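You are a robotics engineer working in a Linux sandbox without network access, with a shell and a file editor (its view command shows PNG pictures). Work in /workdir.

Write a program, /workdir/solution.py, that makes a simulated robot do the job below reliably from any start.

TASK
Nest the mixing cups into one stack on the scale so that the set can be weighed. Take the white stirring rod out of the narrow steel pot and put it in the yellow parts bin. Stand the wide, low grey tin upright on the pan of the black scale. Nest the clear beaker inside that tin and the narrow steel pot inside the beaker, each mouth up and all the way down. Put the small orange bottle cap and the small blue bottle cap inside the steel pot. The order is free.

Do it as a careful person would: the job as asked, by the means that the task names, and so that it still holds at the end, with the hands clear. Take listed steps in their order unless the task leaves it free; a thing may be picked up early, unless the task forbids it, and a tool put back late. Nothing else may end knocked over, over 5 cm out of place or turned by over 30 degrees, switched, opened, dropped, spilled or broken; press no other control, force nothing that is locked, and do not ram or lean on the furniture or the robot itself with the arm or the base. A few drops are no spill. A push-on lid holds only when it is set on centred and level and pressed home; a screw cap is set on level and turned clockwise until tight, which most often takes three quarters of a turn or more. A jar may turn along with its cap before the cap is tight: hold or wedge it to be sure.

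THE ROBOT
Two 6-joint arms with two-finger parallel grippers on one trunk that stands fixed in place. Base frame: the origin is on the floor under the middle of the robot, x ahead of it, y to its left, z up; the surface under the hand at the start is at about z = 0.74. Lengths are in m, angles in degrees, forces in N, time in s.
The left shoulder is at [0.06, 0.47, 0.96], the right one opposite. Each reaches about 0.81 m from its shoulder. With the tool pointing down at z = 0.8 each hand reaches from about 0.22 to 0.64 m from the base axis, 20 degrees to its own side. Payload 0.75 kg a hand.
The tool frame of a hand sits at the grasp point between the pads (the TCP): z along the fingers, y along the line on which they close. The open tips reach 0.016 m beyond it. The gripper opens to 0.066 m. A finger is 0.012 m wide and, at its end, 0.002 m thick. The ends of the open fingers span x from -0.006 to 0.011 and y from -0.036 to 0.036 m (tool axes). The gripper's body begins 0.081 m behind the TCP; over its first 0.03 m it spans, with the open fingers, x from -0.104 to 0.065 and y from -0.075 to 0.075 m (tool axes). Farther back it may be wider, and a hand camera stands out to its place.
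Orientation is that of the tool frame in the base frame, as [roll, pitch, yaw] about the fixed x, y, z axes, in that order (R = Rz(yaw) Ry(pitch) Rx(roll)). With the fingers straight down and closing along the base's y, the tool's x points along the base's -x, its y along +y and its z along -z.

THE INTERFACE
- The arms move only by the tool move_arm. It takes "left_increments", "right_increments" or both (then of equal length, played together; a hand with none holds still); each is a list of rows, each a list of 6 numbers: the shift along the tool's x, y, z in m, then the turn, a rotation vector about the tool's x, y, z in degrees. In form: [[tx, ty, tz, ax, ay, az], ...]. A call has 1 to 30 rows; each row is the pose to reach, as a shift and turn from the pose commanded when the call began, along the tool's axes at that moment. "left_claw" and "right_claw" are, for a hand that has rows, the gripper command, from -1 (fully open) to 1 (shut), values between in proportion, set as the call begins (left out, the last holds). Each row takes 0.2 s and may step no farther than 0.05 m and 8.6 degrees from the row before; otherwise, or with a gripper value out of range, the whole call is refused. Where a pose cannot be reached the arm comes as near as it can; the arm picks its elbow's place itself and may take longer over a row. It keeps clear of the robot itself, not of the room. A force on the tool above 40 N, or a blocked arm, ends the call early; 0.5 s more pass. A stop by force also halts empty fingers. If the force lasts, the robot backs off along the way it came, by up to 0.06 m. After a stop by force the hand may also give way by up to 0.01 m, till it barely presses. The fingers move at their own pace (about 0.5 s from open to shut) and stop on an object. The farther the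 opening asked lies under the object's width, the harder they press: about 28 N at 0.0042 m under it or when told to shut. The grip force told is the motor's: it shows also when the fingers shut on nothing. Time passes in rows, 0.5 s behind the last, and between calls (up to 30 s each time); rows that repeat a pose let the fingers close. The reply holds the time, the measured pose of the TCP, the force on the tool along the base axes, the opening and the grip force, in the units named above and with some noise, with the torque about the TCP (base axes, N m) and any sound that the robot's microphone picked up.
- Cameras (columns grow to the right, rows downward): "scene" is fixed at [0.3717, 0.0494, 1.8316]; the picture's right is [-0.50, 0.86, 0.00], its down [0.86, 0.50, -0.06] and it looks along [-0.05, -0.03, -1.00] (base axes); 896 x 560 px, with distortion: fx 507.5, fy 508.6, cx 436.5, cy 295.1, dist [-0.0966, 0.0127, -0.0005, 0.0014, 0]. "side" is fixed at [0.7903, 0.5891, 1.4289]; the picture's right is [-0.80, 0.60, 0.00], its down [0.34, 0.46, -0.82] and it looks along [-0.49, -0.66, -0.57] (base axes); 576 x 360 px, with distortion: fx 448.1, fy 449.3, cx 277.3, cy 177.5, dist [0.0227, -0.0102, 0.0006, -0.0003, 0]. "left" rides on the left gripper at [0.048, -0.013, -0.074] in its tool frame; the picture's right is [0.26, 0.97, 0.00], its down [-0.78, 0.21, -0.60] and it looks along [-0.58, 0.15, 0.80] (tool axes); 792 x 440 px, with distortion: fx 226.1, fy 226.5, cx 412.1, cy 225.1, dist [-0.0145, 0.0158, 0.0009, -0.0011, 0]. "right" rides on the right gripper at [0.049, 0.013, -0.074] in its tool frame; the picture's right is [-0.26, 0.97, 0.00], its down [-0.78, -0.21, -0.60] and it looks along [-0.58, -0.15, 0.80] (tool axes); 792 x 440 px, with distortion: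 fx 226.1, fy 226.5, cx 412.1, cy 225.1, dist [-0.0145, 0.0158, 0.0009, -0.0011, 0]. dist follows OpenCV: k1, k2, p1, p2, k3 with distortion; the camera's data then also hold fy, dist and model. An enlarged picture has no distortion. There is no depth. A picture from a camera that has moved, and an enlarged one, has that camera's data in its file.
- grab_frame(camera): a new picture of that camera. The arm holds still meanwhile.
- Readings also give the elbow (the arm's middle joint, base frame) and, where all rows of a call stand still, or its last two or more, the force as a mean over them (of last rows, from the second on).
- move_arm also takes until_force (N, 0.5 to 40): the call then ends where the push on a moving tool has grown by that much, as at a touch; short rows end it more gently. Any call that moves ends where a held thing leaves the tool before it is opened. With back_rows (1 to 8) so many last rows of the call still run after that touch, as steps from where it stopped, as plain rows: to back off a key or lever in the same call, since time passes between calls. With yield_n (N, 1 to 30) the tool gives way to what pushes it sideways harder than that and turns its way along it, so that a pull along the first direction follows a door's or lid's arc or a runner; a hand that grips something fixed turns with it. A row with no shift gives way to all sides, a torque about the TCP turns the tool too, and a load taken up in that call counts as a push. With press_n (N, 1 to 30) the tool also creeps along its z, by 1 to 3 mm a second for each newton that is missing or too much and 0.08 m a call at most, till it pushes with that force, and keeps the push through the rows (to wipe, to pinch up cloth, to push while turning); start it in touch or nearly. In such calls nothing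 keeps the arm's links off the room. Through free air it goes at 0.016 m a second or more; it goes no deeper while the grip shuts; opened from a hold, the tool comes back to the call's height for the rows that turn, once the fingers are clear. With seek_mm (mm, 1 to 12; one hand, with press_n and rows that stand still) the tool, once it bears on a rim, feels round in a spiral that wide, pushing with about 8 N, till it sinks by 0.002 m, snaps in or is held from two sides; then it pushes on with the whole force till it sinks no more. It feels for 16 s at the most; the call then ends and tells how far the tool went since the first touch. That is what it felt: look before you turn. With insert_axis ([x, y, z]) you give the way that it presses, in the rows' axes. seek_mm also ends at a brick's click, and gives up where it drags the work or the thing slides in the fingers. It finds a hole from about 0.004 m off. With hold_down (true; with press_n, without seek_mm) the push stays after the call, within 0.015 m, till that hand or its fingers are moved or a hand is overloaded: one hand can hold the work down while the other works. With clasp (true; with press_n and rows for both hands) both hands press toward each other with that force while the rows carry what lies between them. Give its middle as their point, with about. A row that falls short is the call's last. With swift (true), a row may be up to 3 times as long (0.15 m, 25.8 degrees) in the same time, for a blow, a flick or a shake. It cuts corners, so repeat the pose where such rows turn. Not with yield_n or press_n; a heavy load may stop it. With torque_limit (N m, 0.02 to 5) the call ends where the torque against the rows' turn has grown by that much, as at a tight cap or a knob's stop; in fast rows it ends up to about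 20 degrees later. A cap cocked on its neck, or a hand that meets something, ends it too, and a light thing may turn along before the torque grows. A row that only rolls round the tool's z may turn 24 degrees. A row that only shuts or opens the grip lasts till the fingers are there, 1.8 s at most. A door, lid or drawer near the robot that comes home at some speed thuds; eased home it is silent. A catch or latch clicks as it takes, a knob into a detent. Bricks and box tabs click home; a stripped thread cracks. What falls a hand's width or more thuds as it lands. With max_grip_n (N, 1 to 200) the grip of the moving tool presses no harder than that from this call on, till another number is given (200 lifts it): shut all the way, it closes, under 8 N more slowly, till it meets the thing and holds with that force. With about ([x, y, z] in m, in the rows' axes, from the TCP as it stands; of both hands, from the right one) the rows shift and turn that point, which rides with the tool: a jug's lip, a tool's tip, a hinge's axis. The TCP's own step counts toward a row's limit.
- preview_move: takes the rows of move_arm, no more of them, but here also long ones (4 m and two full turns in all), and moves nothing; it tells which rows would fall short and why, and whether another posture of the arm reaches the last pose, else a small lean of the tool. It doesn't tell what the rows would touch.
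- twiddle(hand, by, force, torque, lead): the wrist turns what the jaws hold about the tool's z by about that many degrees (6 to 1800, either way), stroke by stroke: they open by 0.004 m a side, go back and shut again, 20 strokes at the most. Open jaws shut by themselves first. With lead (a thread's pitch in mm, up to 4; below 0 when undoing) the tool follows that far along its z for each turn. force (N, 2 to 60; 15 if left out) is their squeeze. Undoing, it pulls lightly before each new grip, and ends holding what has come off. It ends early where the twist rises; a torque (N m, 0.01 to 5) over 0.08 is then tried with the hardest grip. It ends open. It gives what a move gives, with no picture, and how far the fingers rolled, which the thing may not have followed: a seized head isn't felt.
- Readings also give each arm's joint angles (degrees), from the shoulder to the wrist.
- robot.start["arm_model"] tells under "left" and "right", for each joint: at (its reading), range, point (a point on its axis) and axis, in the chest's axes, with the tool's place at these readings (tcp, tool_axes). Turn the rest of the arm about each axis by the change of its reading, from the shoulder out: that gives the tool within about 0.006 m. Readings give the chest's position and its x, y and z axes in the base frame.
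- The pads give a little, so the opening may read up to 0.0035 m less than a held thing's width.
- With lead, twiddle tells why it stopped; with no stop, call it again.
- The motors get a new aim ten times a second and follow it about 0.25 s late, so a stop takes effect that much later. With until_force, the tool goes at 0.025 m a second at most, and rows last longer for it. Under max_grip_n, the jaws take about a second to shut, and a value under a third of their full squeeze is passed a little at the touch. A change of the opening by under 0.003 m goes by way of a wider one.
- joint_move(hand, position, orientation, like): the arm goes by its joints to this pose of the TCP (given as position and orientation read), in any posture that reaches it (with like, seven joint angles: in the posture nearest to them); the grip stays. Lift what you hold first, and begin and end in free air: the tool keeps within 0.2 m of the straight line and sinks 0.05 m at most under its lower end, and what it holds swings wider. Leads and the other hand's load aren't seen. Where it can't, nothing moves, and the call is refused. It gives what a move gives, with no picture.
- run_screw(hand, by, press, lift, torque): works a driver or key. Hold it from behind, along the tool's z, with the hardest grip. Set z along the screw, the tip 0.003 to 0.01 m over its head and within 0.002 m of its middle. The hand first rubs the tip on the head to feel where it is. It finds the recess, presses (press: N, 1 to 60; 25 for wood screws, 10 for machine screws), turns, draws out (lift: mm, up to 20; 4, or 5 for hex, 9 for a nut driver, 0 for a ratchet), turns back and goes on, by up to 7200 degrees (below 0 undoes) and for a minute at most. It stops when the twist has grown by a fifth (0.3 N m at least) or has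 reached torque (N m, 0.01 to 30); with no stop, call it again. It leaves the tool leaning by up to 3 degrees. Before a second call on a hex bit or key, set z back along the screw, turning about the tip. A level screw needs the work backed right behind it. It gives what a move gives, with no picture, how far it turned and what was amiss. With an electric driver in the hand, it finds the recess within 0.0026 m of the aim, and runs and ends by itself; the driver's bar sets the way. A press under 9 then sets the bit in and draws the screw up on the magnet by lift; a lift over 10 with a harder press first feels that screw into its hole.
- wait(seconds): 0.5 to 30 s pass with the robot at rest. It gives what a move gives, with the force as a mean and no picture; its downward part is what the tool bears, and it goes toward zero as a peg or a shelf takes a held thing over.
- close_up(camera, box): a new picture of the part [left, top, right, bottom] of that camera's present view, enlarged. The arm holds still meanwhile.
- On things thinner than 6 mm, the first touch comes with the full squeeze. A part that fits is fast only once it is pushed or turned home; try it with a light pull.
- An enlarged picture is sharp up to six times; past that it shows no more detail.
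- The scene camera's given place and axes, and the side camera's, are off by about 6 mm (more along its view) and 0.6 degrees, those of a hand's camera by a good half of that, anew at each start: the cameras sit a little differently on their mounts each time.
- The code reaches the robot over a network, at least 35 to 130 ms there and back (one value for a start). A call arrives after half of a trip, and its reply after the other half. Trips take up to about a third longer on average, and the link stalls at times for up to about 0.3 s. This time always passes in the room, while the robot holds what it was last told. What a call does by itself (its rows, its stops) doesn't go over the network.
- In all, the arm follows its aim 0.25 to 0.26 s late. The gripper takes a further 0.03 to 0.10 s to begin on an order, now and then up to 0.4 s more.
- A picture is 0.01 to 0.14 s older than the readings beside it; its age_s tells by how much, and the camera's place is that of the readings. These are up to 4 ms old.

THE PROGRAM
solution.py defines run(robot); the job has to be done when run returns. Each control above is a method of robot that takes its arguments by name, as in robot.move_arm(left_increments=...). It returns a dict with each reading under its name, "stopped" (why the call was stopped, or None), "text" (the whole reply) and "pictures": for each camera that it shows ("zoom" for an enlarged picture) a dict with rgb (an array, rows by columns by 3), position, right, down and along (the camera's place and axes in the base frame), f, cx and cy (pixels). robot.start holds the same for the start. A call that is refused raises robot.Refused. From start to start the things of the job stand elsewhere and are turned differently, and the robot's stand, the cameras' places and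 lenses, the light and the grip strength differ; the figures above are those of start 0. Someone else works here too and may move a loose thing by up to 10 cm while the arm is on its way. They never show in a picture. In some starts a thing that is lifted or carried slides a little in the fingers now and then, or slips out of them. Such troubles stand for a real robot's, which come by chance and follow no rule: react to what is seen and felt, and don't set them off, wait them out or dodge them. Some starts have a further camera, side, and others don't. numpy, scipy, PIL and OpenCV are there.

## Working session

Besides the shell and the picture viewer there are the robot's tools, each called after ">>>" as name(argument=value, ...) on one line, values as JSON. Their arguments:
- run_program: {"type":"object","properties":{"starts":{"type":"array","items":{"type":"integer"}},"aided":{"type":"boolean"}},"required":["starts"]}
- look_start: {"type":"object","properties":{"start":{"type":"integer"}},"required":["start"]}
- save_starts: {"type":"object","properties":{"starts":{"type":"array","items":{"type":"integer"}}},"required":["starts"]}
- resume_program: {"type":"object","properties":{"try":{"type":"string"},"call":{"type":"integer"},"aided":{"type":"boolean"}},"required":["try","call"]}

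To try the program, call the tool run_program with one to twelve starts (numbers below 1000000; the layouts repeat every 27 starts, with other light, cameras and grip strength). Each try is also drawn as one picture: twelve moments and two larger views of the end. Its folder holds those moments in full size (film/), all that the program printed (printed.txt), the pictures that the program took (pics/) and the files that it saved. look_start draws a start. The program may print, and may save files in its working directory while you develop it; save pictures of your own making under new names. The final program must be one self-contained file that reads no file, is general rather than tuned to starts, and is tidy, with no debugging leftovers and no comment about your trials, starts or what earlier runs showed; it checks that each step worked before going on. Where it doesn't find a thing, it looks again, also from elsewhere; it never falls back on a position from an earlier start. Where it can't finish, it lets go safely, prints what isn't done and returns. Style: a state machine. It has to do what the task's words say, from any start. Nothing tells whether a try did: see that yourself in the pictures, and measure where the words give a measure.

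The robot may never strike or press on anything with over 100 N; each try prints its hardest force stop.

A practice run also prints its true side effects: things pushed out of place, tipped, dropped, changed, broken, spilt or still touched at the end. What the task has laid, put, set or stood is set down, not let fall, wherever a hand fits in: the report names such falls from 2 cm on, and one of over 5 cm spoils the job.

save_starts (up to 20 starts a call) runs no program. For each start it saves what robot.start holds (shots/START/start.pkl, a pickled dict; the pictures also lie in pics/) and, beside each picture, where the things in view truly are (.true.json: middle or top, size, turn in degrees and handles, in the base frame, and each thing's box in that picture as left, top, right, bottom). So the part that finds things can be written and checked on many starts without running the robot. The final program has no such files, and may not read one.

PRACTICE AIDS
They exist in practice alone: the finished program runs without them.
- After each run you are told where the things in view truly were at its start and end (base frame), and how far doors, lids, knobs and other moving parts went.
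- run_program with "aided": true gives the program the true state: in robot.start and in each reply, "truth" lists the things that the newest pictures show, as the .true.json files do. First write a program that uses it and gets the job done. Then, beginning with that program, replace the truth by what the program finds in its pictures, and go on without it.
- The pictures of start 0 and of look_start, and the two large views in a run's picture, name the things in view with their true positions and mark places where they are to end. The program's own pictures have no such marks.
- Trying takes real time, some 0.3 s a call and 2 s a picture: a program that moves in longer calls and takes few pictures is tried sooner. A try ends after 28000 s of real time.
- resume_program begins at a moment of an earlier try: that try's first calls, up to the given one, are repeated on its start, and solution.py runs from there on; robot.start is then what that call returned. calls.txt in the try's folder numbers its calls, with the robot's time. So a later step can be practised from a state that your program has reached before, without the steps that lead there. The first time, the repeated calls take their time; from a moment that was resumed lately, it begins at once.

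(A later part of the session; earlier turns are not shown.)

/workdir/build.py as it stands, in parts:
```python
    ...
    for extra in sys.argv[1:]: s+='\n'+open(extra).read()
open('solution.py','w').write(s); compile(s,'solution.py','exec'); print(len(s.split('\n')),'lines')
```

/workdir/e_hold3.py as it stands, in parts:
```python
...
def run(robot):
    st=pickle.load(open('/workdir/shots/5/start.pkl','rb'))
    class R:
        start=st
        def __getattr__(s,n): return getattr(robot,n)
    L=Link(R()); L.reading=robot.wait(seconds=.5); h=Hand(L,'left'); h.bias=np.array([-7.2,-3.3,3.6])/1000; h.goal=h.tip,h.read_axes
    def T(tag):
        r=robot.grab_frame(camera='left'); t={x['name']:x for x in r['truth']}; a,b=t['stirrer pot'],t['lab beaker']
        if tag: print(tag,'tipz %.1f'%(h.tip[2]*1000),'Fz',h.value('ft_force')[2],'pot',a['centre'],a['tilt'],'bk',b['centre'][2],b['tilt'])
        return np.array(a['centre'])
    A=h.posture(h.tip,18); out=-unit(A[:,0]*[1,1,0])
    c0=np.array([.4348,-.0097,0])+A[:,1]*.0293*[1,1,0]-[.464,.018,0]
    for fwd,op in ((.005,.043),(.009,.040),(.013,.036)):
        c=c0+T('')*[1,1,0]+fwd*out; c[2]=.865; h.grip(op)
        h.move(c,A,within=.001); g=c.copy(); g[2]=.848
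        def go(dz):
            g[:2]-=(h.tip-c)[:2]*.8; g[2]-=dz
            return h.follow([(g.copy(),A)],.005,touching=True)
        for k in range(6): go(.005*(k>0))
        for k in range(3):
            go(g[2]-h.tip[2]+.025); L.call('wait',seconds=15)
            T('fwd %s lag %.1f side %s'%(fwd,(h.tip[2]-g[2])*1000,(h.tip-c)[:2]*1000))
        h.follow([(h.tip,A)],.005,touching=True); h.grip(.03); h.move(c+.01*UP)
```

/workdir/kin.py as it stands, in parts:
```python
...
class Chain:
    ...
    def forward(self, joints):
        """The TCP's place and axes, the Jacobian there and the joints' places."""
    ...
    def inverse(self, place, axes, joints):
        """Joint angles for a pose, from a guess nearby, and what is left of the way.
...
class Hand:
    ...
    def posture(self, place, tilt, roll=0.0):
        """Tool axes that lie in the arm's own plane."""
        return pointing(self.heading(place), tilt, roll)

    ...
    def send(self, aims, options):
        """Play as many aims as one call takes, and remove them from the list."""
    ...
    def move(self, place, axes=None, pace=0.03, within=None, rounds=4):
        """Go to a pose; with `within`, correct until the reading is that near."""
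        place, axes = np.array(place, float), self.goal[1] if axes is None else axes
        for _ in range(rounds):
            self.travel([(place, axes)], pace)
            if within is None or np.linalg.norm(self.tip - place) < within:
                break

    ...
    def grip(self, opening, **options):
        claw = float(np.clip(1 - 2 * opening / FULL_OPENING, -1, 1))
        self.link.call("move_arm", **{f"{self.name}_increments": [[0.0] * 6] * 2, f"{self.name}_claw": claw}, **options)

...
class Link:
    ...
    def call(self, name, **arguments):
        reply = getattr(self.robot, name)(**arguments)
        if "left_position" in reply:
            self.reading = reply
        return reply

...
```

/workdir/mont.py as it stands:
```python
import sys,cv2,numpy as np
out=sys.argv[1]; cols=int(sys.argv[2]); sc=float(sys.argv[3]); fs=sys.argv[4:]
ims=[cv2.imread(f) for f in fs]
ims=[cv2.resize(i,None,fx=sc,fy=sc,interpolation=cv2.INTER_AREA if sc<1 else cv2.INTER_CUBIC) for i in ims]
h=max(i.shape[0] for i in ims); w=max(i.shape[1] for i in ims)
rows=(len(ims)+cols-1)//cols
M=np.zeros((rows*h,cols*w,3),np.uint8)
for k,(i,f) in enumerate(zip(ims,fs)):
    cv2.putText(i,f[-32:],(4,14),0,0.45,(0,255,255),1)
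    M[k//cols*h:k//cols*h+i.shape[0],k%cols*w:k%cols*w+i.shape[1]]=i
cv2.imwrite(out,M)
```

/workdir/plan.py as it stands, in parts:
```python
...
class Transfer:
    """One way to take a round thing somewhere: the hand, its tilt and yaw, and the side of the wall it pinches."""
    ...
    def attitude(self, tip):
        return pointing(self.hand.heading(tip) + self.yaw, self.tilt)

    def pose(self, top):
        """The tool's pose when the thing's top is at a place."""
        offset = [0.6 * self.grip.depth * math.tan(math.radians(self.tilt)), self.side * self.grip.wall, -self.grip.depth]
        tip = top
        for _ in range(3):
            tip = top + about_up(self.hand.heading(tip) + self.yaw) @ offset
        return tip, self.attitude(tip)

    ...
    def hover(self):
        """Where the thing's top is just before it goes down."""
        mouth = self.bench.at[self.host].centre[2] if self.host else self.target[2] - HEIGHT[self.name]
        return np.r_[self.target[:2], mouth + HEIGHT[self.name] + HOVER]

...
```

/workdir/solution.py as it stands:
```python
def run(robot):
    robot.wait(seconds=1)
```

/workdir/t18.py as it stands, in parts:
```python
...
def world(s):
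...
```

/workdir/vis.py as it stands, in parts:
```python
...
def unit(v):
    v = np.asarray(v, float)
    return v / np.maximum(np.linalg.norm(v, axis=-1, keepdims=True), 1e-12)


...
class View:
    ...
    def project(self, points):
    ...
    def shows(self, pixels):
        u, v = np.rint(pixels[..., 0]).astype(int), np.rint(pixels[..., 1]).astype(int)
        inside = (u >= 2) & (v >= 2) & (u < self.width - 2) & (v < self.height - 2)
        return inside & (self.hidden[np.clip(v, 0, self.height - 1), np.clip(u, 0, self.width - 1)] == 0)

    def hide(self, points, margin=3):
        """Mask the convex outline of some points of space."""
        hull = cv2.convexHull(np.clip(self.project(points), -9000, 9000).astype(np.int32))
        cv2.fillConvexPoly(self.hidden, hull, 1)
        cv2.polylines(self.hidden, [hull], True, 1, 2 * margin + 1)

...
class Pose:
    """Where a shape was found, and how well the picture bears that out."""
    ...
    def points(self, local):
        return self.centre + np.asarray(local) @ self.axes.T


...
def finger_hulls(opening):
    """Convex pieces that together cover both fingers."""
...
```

```bash
cd /workdir && python - <<'E'
s=open('e_hold3.py').read()
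s=s[:s.index("    for fwd,op")]+'''    A=h.posture(h.tip,27); h.grip(0)
    def nudge(shift):
        place,axes,_,_=h.chain.forward(h.aim); h.goal=h.goal[0]+shift,h.goal[1]
        return h.send([h.chain.inverse(place+shift,axes,h.aim)[0]],{})
    m=c0+T('')*[1,1,0]; c=m+.018*out; c[2]=.87
    h.move(c,A,within=.001); c[2]=.8525; h.move(c,A,within=.001)
    c=m+.0285*out; c[2]=.8525; h.move(c,A,pace=.004); T('wall %s'%((h.tip-c)*1000)); c=h.tip
    for k in range(22):
        if h.tip[2]<.838: break
        d=(c-h.tip)*.6; d[2]=max(h.tip[2]-.02-h.goal[0][2],-.004); nudge(d)
        if k>4: L.call('wait',seconds=6)
        if k%2: T('lag %.1f side %s cmd %s'%((h.tip[2]-h.goal[0][2])*1000,(h.tip-c)[:2]*1000,(h.goal[0]-c)[:2]*1000))
    nudge(h.tip-h.goal[0]); h.move(c+.02*UP-.01*out); T('up')
'''
open('solution.py','w').write(s); open('e_hold6.py','w').write(s)
E
```

```text
(no output)
```

>>> resume_program(try="021_start5", call=447, aided=true)

```text
start 5: the program ran to its end; ended at 859 s after 66 calls; force stops 0; side effects: none; picture: runs/028_start5/film.png
truly, at the start (base frame, m): stirring rod middle [0.3, 0.209, 0.816], turned -90.0 degrees; repair kit bin middle [0.456, 0.291, 0.802], turned -21.0 degrees; scrap tin middle [0.263, -0.154, 0.77], turned 149.0 degrees; bench scale pan top [0.468, 0.038, 0.758], turned -90.0 degrees; lab beaker middle [0.399, -0.269, 0.787], turned 118.0 degrees; stirrer pot middle [0.3, 0.228, 0.78], turned -90.0 degrees; lid middle [0.28, 0.108, 0.748], turned -90.0 degrees; lid middle [0.28, -0.022, 0.748], turned -90.0 degrees; bench scale tare button middle [0.364, -0.017, 0.759], slid to -0.0 (shut 0.0, open 0.002); bench scale middle [0.45, 0.038, 0.749], turned -90.0 degrees; barcode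 scanner middle [0.64, 0.328, 0.836], turned 90.0 degrees; bore gauge middle [0.63, -0.142, 0.91], turned -90.0 degrees
truly, at the end (base frame, m): stirring rod middle [0.441, 0.297, 0.75], turned -101.0 degrees; repair kit bin middle [0.456, 0.291, 0.802], turned -21.0 degrees; scrap tin middle [0.462, 0.021, 0.788], turned 149.0 degrees; lab beaker middle [0.464, 0.019, 0.809], turned 147.0 degrees; stirrer pot middle [0.463, 0.02, 0.806], turned -46.0 degrees; lid middle [0.458, 0.009, 0.789], turned -40.0 degrees; lid middle [0.466, 0.028, 0.778], turned -66.0 degrees; bench scale middle [0.45, 0.038, 0.749], turned -90.0 degrees; bench scale tare button middle [0.364, -0.017, 0.759], slid to -0.0 (shut 0.0, open 0.002); bore gauge middle [0.63, -0.142, 0.91], turned -90.0 degrees; ink pad middle [0.66, 0.098, 0.748], turned -90.0 degrees; stator middle [0.45, -0.5, 0.907], turned 95.0 degrees; rubber stamp middle [0.69, 0.208, 0.778], turned -90.0 degrees; barcode scanner middle [0.64, 0.328, 0.836], turned 90.0 degrees; barcode scanner trigger middle [0.674, 0.328, 0.865], turned to -0.0 degrees (shut 0.0, open 12.0); earthing finger middle [0.571, -0.5, 0.809], slid to 0.006 (shut 0.0, open 0.012)
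truly, parts that move: bench scale tare button slides from 0 (shut) to 2 (open) mm: -0 at the start, -0 to -0 on the way, -0 at the end; barcode scanner trigger turns from 0 (shut) to 12 (open) degrees: -0 at the start, -0 to -0 on the way, -0 at the end; earthing finger slides from 0 (shut) to 12 (open) mm: 6 at the start, 6 to 6 on the way, 6 at the end
wall [-0.8 -0.3  1. ] tipz 853.5 Fz -0.3 pot [0.462, 0.02, 0.811] 1 bk 0.809 0
lag 8.9 side [ 1.4 -2.3] cmd [0.6 0.8] tipz 853.4 Fz 6.6 pot [0.463, 0.019, 0.812] 2 bk 0.81 2
lag 16.5 side [ 2.9 -3.7] cmd [-2.1  4.4] tipz 853.0 Fz 12.2 pot [0.464, 0.018, 0.812] 3 bk 0.811 3
lag 19.3 side [ 0.6 -0.8] cmd [-5.2  8.6] tipz 852.3 Fz 13.0 pot [0.462, 0.02, 0.81] 1 bk 0.809 1
lag 19.3 side [-0.1  0.5] cmd [-5.7  9.1] tipz 851.2 Fz 11.1 pot [0.462, 0.021, 0.81] 1 bk 0.809 1
lag 19.7 side [-0.8  0.4] cmd [-5.5  8.5] tipz 850.5 Fz 10.0 pot [0.461, 0.021, 0.809] 1 bk 0.809 1
lag 19.9 side [-0.4 -0.7] cmd [-4.4  8. ] tipz 850.0 Fz 10.5 pot [0.462, 0.02, 0.809] 1 bk 0.81 1
lag 19.7 side [-0.3 -0.1] cmd [-4.1  8.6] tipz 849.3 Fz 11.7 pot [0.462, 0.02, 0.808] 1 bk 0.809 1
lag 19.8 side [-0.1  0. ] cmd [-3.7  8.6] tipz 848.8 Fz 11.0 pot [0.462, 0.02, 0.807] 1 bk 0.81 1
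lag 19.7 side [0.2 0.1] cmd [-3.8  8.6] tipz 848.2 Fz 11.7 pot [0.462, 0.02, 0.807] 1 bk 0.809 1
lag 19.8 side [ 0.3 -0. ] cmd [-4.1  8.5] tipz 847.5 Fz 12.2 pot [0.462, 0.02, 0.806] 1 bk 0.81 1
lag 20.0 side [ 0.3 -0.1] cmd [-4.5  8.5] tipz 847.5 Fz 11.1 pot [0.463, 0.02, 0.806] 1 bk 0.81 1
up tipz 872.5 Fz -4.5 pot [0.463, 0.02, 0.806] 0 bk 0.809 0
```

```bash
cd /workdir && cat t18.py && (python t18.py 0 14 > v/p1.txt & python t18.py 14 27 > v/p2.txt; wait); cat v/p1.txt v/p2.txt | cut -c1-230; python mont.py v/a.jpg 2 0.8 runs/014_start5/L052.jpg runs/014_start5/L053.jpg runs/014_start5/L073.jpg runs/014_start5/L168.jpg
```

```text
from t10 import *
from plan import *
import sys,time
class R: pass
def world(s):
    r=R(); r.start=start(s); L=Link(r); hands=[Hand(L,'left'),Hand(L,'right')]; th=things(s); B=Bench(); v=L.lens['scene']
    for h,sg in zip(hands,(1,-1)):
        p=np.array([.27,sg*.39,1.08]); q=h.path(h.tip,h.joints(),[(p,h.posture(p,0))],.04)[-1]; at,A,_,_=h.chain.forward(q)
        L.reading=dict(L.reading); L.reading[h.name+'_position']=at; L.reading[h.name+'_orientation']=Rotation.from_matrix(A).as_euler('xyz',degrees=True)
        j=np.zeros(7); j[h.chain.used]=np.degrees(q); L.reading[h.name+'_joint angles']=j; h.goal=p,A
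    for n,k in {'scale':'bench scale pan','bin':'repair kit bin','tin':'scrap tin','beaker':'lab beaker','pot':'stirrer pot','blue cap':'blue','orange cap':'orange'}.items():
        t=th[k]; B.settle(v,n,Pose(np.r_[(t.get('centre') or t['top'])[:2],BENCH+HEIGHT[n]],about_up(math.radians(t['yaw']+90))))
    B.at['rod']=leaning_rod(B.at['pot'],-np.pi/2); return B,hands
if __name__=='__main__':
  for s in range(int(sys.argv[1]),int(sys.argv[2])):
    B,hands=world(s); P=Planner(B,hands); o='%2d'%s; t0=time.time()
    for i in range(10):
        t=P.next()
        if not t: break
        if t.name=='rod':
            o+=' rod %s h%.0f c%.1f'%(t.hand.name[0],np.degrees(t.heading),t.cost()); B.at['rod']=Pose(B.at['bin'].centre-.1185*UP,B.at['bin'].axes)
        else:
            o+=' | %s%s %s t%d%s%s c%.1f'%(t.name[:3],'' if t.host else '>%.2f,%.2f'%tuple(t.target[:2]),t.hand.name[0],t.tilt,' y%.0f'%np.degrees(t.yaw) if t.yaw else '','+' if t.side>0 else '-' if t.side else '',t.cost())
            d=t.target-B.at[t.name].centre; B.at[t.name]=Pose(t.target-(.06*UP if t.name in CAPS and t.host else 0))
            if t.name=='pot':
                for c in CAPS: B.at[c]=Pose(B.at[c].centre+d)
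    print(o,'%.0fs'%(time.time()-t0),[n for n in HOST if not B.is_done(n)] or '',flush=True)
 0 rod l h269 c0.4 | tin r t12+ c0.3 | bea r t12+ c0.3 | blu l t20 c1.1 | ora l t8 c0.6 | pot r t20+ c1.7 1s 
 1 rod l h270 c0.5 | tin r t24+ c1.8 | bea r t30+ c3.6 | blu l t12 c0.3 | ora l t10 c0.5 | pot l t26 y-15- c4.6 4s 
 2 rod l h253 c0.5 | tin r t14+ c0.3 | bea r t22+ c1.0 | blu l t14 c0.7 | ora l t12 c1.0 | pot>0.35,0.10 l t12- c0.8 | pot r t24+ c2.5 4s 
 3 rod l h95 c1.7 | tin r t26+ c2.4 | bea r t34+ c5.1 | blu l t18 c0.8 | ora l t10 c0.5 | pot>0.43,0.11 l t14- c0.4 | pot r t34+ c6.0 9s 
 4 rod l h-85 c0.4 | tin r t22+ c1.4 | bea r t28+ c3.1 | blu l t12 c0.3 | ora l t10 c0.6 | pot l t30- c4.7 4s 
 5 rod l h249 c0.6 | tin r t18+ c0.9 | bea r t26+ c2.5 | blu l t14 c0.4 | ora l t12 c0.5 | pot l t16- c1.2 1s 
 6 rod l h90 c1.7 | tin r t12+ c0.4 | bea r t20+ c0.9 | blu l t16 c0.6 | ora l t12 c0.6 | pot>0.35,0.07 l t12- c0.8 | pot r t22+ c2.0 4s 
 7 rod l h263 c0.5 | tin r t24+ c1.8 | bea r t32+ c4.4 | blu l t12 c0.5 | ora l t10 c0.5 | pot l t28- c4.0 4s 
 8 rod l h173 c0.9 | tin r t16+ c0.4 | bea r t22+ c1.3 | blu r t30 c3.4 | ora l t10 c0.3 | pot r t28+ c3.8 1s 
 9 rod l h266 c0.5 | tin r t16+ c0.4 | bea r t24+ c1.4 | blu l t12 c0.5 | ora l t10 c0.6 | pot>0.35,0.09 l t14- c0.8 | pot r t26+ c3.1 4s 
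10 rod l h251 c0.9 | tin r t14+ c0.3 | bea r t20+ c0.7 | blu l t12 c0.6 | ora l t12 c0.6 | pot>0.33,-0.01 l t12- c0.9 | pot r t22+ c2.0 4s 
11 rod l h280 c0.3 | tin r t12+ c0.2 | bea r t12+ c0.4 | blu r t12 c0.3 | ora r t12 c0.2 | pot r t8+ c0.8 1s 
12 rod l h107 c1.7 | tin r t12+ c0.2 | bea r t18+ c0.5 | blu l t26 c2.4 | ora l t12 c0.4 | pot r t26+ c3.2 1s 
13 rod l h90 c1.7 | tin r t12+ c0.2 | bea r t20+ c0.7 | blu l t16 c0.7 | ora l t12 c0.6 | pot>0.34,-0.07 l t12- c0.8 | pot r t20+ c1.5 4s 
14 rod l h-94 c0.5 | tin r t24+ c1.8 | bea r t32+ c4.5 | blu l t16 c0.5 | ora l t10 y30 c2.5 | pot l t28- c3.9 4s 
15 rod l h175 c0.8 | tin r t12+ c0.2 | bea r t14+ c0.5 | blu l t20 c1.3 | ora l t6 c0.5 | pot r t20+ c1.6 1s 
16 rod l h268 c0.4 | tin>0.37,-0.09 r t14+ c0.3 | tin l t18- c0.4 | bea>0.37,-0.08 r t12+ c0.1 | bea l t22- c1.0 | blu l t20 c1.0 | ora l t12 y30 c2.5 | pot l t24- c2.6 7s 
17 rod l h-14 c0.8 | tin r t12+ c0.2 | bea r t18+ c0.4 | blu l t24 c1.7 | ora l t12 c0.3 | pot r t26+ c3.1 1s 
18 rod l h240 c1.1 | tin r t12+ c0.2 | bea r t12+ c0.4 | blu r t14 c0.5 | ora r t14 c0.4 | pot r t12+ c1.1 1s 
19 rod l h275 c0.4 | tin r t14+ c0.3 | bea r t22+ c1.0 | blu l t12 c0.5 | ora l t12 c0.5 | pot l t20- c1.8 1s 
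20 rod l h-80 c0.4 | tin r t12+ c0.4 | bea r t18+ c0.8 | blu l t12 c0.3 | ora l t12 c0.4 | pot l t24- c2.8 1s 
21 rod l h255 c0.9 | tin r t22+ c1.4 | bea r t28+ c3.0 | blu l t12 c0.4 | ora l t10 c0.7 | pot l t28 y-15- c5.3 4s 
22 rod l h258 c0.8 | tin r t12+ c0.2 | bea r t16+ c0.5 | blu l t22 c1.6 | ora l t12 c0.6 | pot r t24+ c2.7 1s 
23 rod l h255 c0.8 | tin r t14+ c0.3 | bea r t22+ c1.4 | blu l t12 c0.4 | ora l t10 c0.6 | pot>0.33,-0.04 l t12- c0.7 | pot r t24+ c2.4 4s 
24 rod l h-125 c1.1 | tin r t22+ c1.4 | bea r t30+ c3.6 | blu l t24 c1.8 | ora l t12 c0.9 | pot>0.40,0.08 l t12- c0.6 | pot r t28 y15+ c4.8 6s 
25 rod l h270 c0.3 | tin r t12+ c0.2 | bea r t12+ c0.1 | blu l t20 c1.2 | ora l t10 y15 c1.7 | pot r t20+ c1.7 1s 
26 rod l h91 c2.0 | tin r t24+ c1.8 | bea r t30+ c3.2 | blu l t20 c1.2 | ora l t10 c0.5 | pot>0.40,0.12 l t12- c0.7 | pot r t32+ c5.3 6s 
```

View /workdir/v/a.jpg

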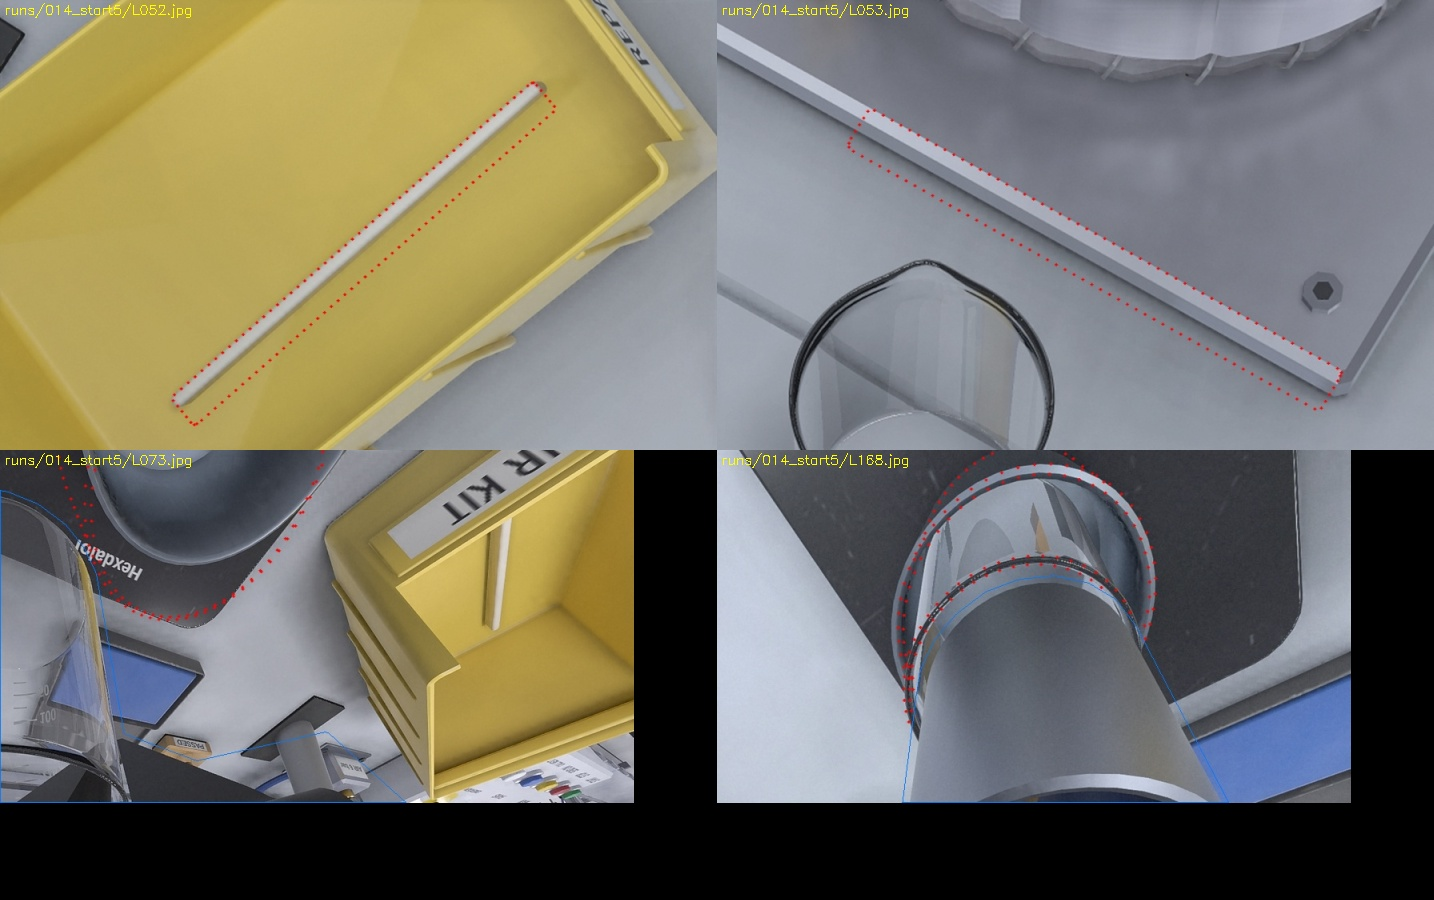

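```bash
cd /workdir && cat > t20.py <<'E'
from t18 import *
B,hands=world(9); h=hands[1]
top=np.array([.5,-.02,.857]); B.at['tin']=Pose(top-.039*UP); B.at['beaker']=Pose(top)
def seen(t,off,mark):
    top=t.hover()+off; tip,A=t.pose(top); v=h.link.lens['right']; v.axes=A@h.mount; v.place=tip-A@h.eye_to_tip; v.hidden[:]=0
    v.hide(Pose(top).points(SHAPES[t.name].corners),4)
    for u in finger_hulls(.003): v.hide(tip+u@A.T)
    r=B.at[mark].points(arc(SHAPES[mark].radius,0,0,2*np.pi,60)[:,:3]); return v.shows(v.project(r)).mean()
for name,host in(('pot','beaker'),('beaker','tin')):
  for tilt in (22,32):
    for side in (1,-1) if name=='pot' else (1,):
      t=Transfer(B,name,host,B.at[host].centre,h,tilt,0,side); A=t.attitude(t.target); back=unit(A[:,0]*[1,1,0])
      print(name,tilt,side,'rows back 0,15,30,45; cols load offset along y -90..90')
      for b in (0,.015,.03,.045):
        print('   ',' '.join('%2.0f/%2.0f'%(99*seen(t,b*back+y*A[:,1],host),99*seen(t,b*back+y*A[:,1],'tin')) if name=='pot' else '%2.0f'%(99*seen(t,b*back+y*A[:,1],host)) for y in np.array([-90,-60,-40,-25,-12,0,12,25,40,60,90])/1000))
E
python t20.py
```

```text
pot 22 1 rows back 0,15,30,45; cols load offset along y -90..90
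    66/54 66/50 66/46 56/41 50/43 45/45 35/45 38/46 45/53 58/59 89/68
    82/66 82/59 63/61 48/61 35/56 10/51  0/46 21/40 33/41 48/50 73/68
    99/79 82/79 59/64 46/54 31/46 13/35  0/ 0  0/16 20/28 40/41 63/59
    99/99 89/78 56/61 41/50 31/40 15/28  0/ 0  0/ 0  0/16 28/33 53/53
pot 22 -1 rows back 0,15,30,45; cols load offset along y -90..90
    43/36 26/16 20/16 16/16 20/20 33/25 45/28 50/35 61/43 76/59 99/82
    53/33 33/20 28/16 31/18 15/23  0/30 25/38 40/51 53/59 71/71 99/99
    56/33 54/25 36/21 20/23  0/15  0/10 16/33 33/41 48/53 69/66 99/99
    58/36 48/33 28/33  0/18  0/ 0  0/ 0  8/21 30/36 43/48 59/63 99/99
pot 32 1 rows back 0,15,30,45; cols load offset along y -90..90
    53/40 50/40 41/31 40/28 40/25 46/26 36/26 40/25 48/28 61/35 99/51
    66/50 68/45 63/36 50/33 36/31 12/33  0/31 25/31 38/35 53/45 81/58
    82/59 82/53 59/48 46/48 31/50 13/41  0/35  0/30 26/35 43/48 71/64
    99/71 86/71 61/63 45/51 33/41 13/28  0/ 0  0/ 0 12/23 36/40 61/58
pot 32 -1 rows back 0,15,30,45; cols load offset along y -90..90
    26/16 18/10 13/ 7 10/ 7  8/ 8 16/13 26/20 35/25 45/33 66/41 99/63
    41/26 20/13 18/10 13/ 8 12/10  0/15 28/23 41/31 53/36 73/48 99/76
    51/21 26/15 25/12 25/10  0/ 7  0/20 18/30 35/38 50/48 69/69 99/99
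    53/26 45/16 33/15 12/13  0/ 0  0/ 0 12/25 31/38 46/50 66/64 99/99
beaker 22 1 rows back 0,15,30,45; cols load offset along y -90..90
    59 48 45 43 48 53 36 38 41 51 69
    73 64 58 50 38 21  8 21 31 41 59
    91 71 56 45 33 20  0  0 20 35 53
    99 73 53 41 31 20  0  0  0 25 46
beaker 32 1 rows back 0,15,30,45; cols load offset along y -90..90
    50 35 30 26 26 30 18 21 28 33 48
    59 45 38 36 33 25 13 25 35 46 64
    69 59 56 45 33 20  0 10 26 38 58
    86 73 54 43 33 20  0  0 10 30 50
```

```bash
cd /workdir && grep -ln preview_move runs/*/solution.py old/* *.py 2>/dev/null; grep -h -A4 preview_move runs/003_start0/solution.py runs/004_start0/solution.py runs/005_start1/solution.py 2>/dev/null | head -30; grep -h -i -m6 "meet the robot\|reach" runs/00[3-8]*/printed.txt | cut -c1-260 | head -12; cat t10.py | head -30
```

```text
runs/003_start0/solution.py
runs/009_start1/solution.py
runs/009_start2/solution.py
runs/009_start3/solution.py
runs/010_start1/solution.py
runs/010_start16/solution.py
    r=T('preview_move',left_increments=[[-0.2,-0.4,0.2,0,0,0]]); print(r['text'])
    r=T('joint_move',hand='left',position=[0.3,0.2,0.95],orientation=[180,0,180]); print(r['text'])
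    r=T('move_arm', left_increments=[[0,0,0,0,0,0]]*3,left_claw=1); print(r['text'])
    r=T('close_up',camera='left',box=[300,100,564,300]); p=r['pictures']['zoom']; print({k:(v.shape if k=='rgb' else v) for k,v in p.items()})
left hand would fall short: row 1 (row 1: the arm is stretched; short by 0.082 m and 0.0 degrees; no clear posture reaches the last pose from here)
from vis import *
from dv import grid,text,save
import pickle,json
def things(s):
    th={}
    for c in ['scene','left','right','side']:
        for t in json.load(open(f'shots/{s}/pics/000_{c}.true.json'))['things']:
            n=t['name']
            if n=='lid': n='lid%.3f'%t['centre'][1]
            th.setdefault(n,t)
    lids=sorted([k for k in th if k.startswith('lid')],key=lambda k:th[k]['centre'][1])
    if len(lids)==2: th['blue'],th['orange']=th[lids[0]],th[lids[1]]
    return th
def start(s): return pickle.load(open(f'shots/{s}/start.pkl','rb'))
def top(v,c,z,hx,hy,res,yaw=0):
    X,Y=np.meshgrid(np.arange(hx,-hx,-res),np.arange(hy,-hy,-res),indexing='ij'); cs,sn=math.cos(yaw),math.sin(yaw)
    return v.sample(v.rgb,v.project(np.stack([c[0]+cs*X-sn*Y,c[1]+sn*X+cs*Y,X*0+z],-1)))
if __name__=='__main__':
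    ims=[]
    for s in (0,3,7,12,20,33):
        v=View(start(s)['pictures']['scene']); th=things(s)
        ims.append(text(top(v,th['bench scale']['centre'],.758,.14,.11,.001).copy(),str(s)))
    for s in (0,3,8,12,20,15):
        v=View(start(s)['pictures']['scene']); th=things(s); b=th['repair kit bin']
        ims.append(text(top(v,b['centre'],.865,.14,.11,.001,math.radians(b['yaw']+90)).copy(),str(s)))
    grid(ims,6)
```

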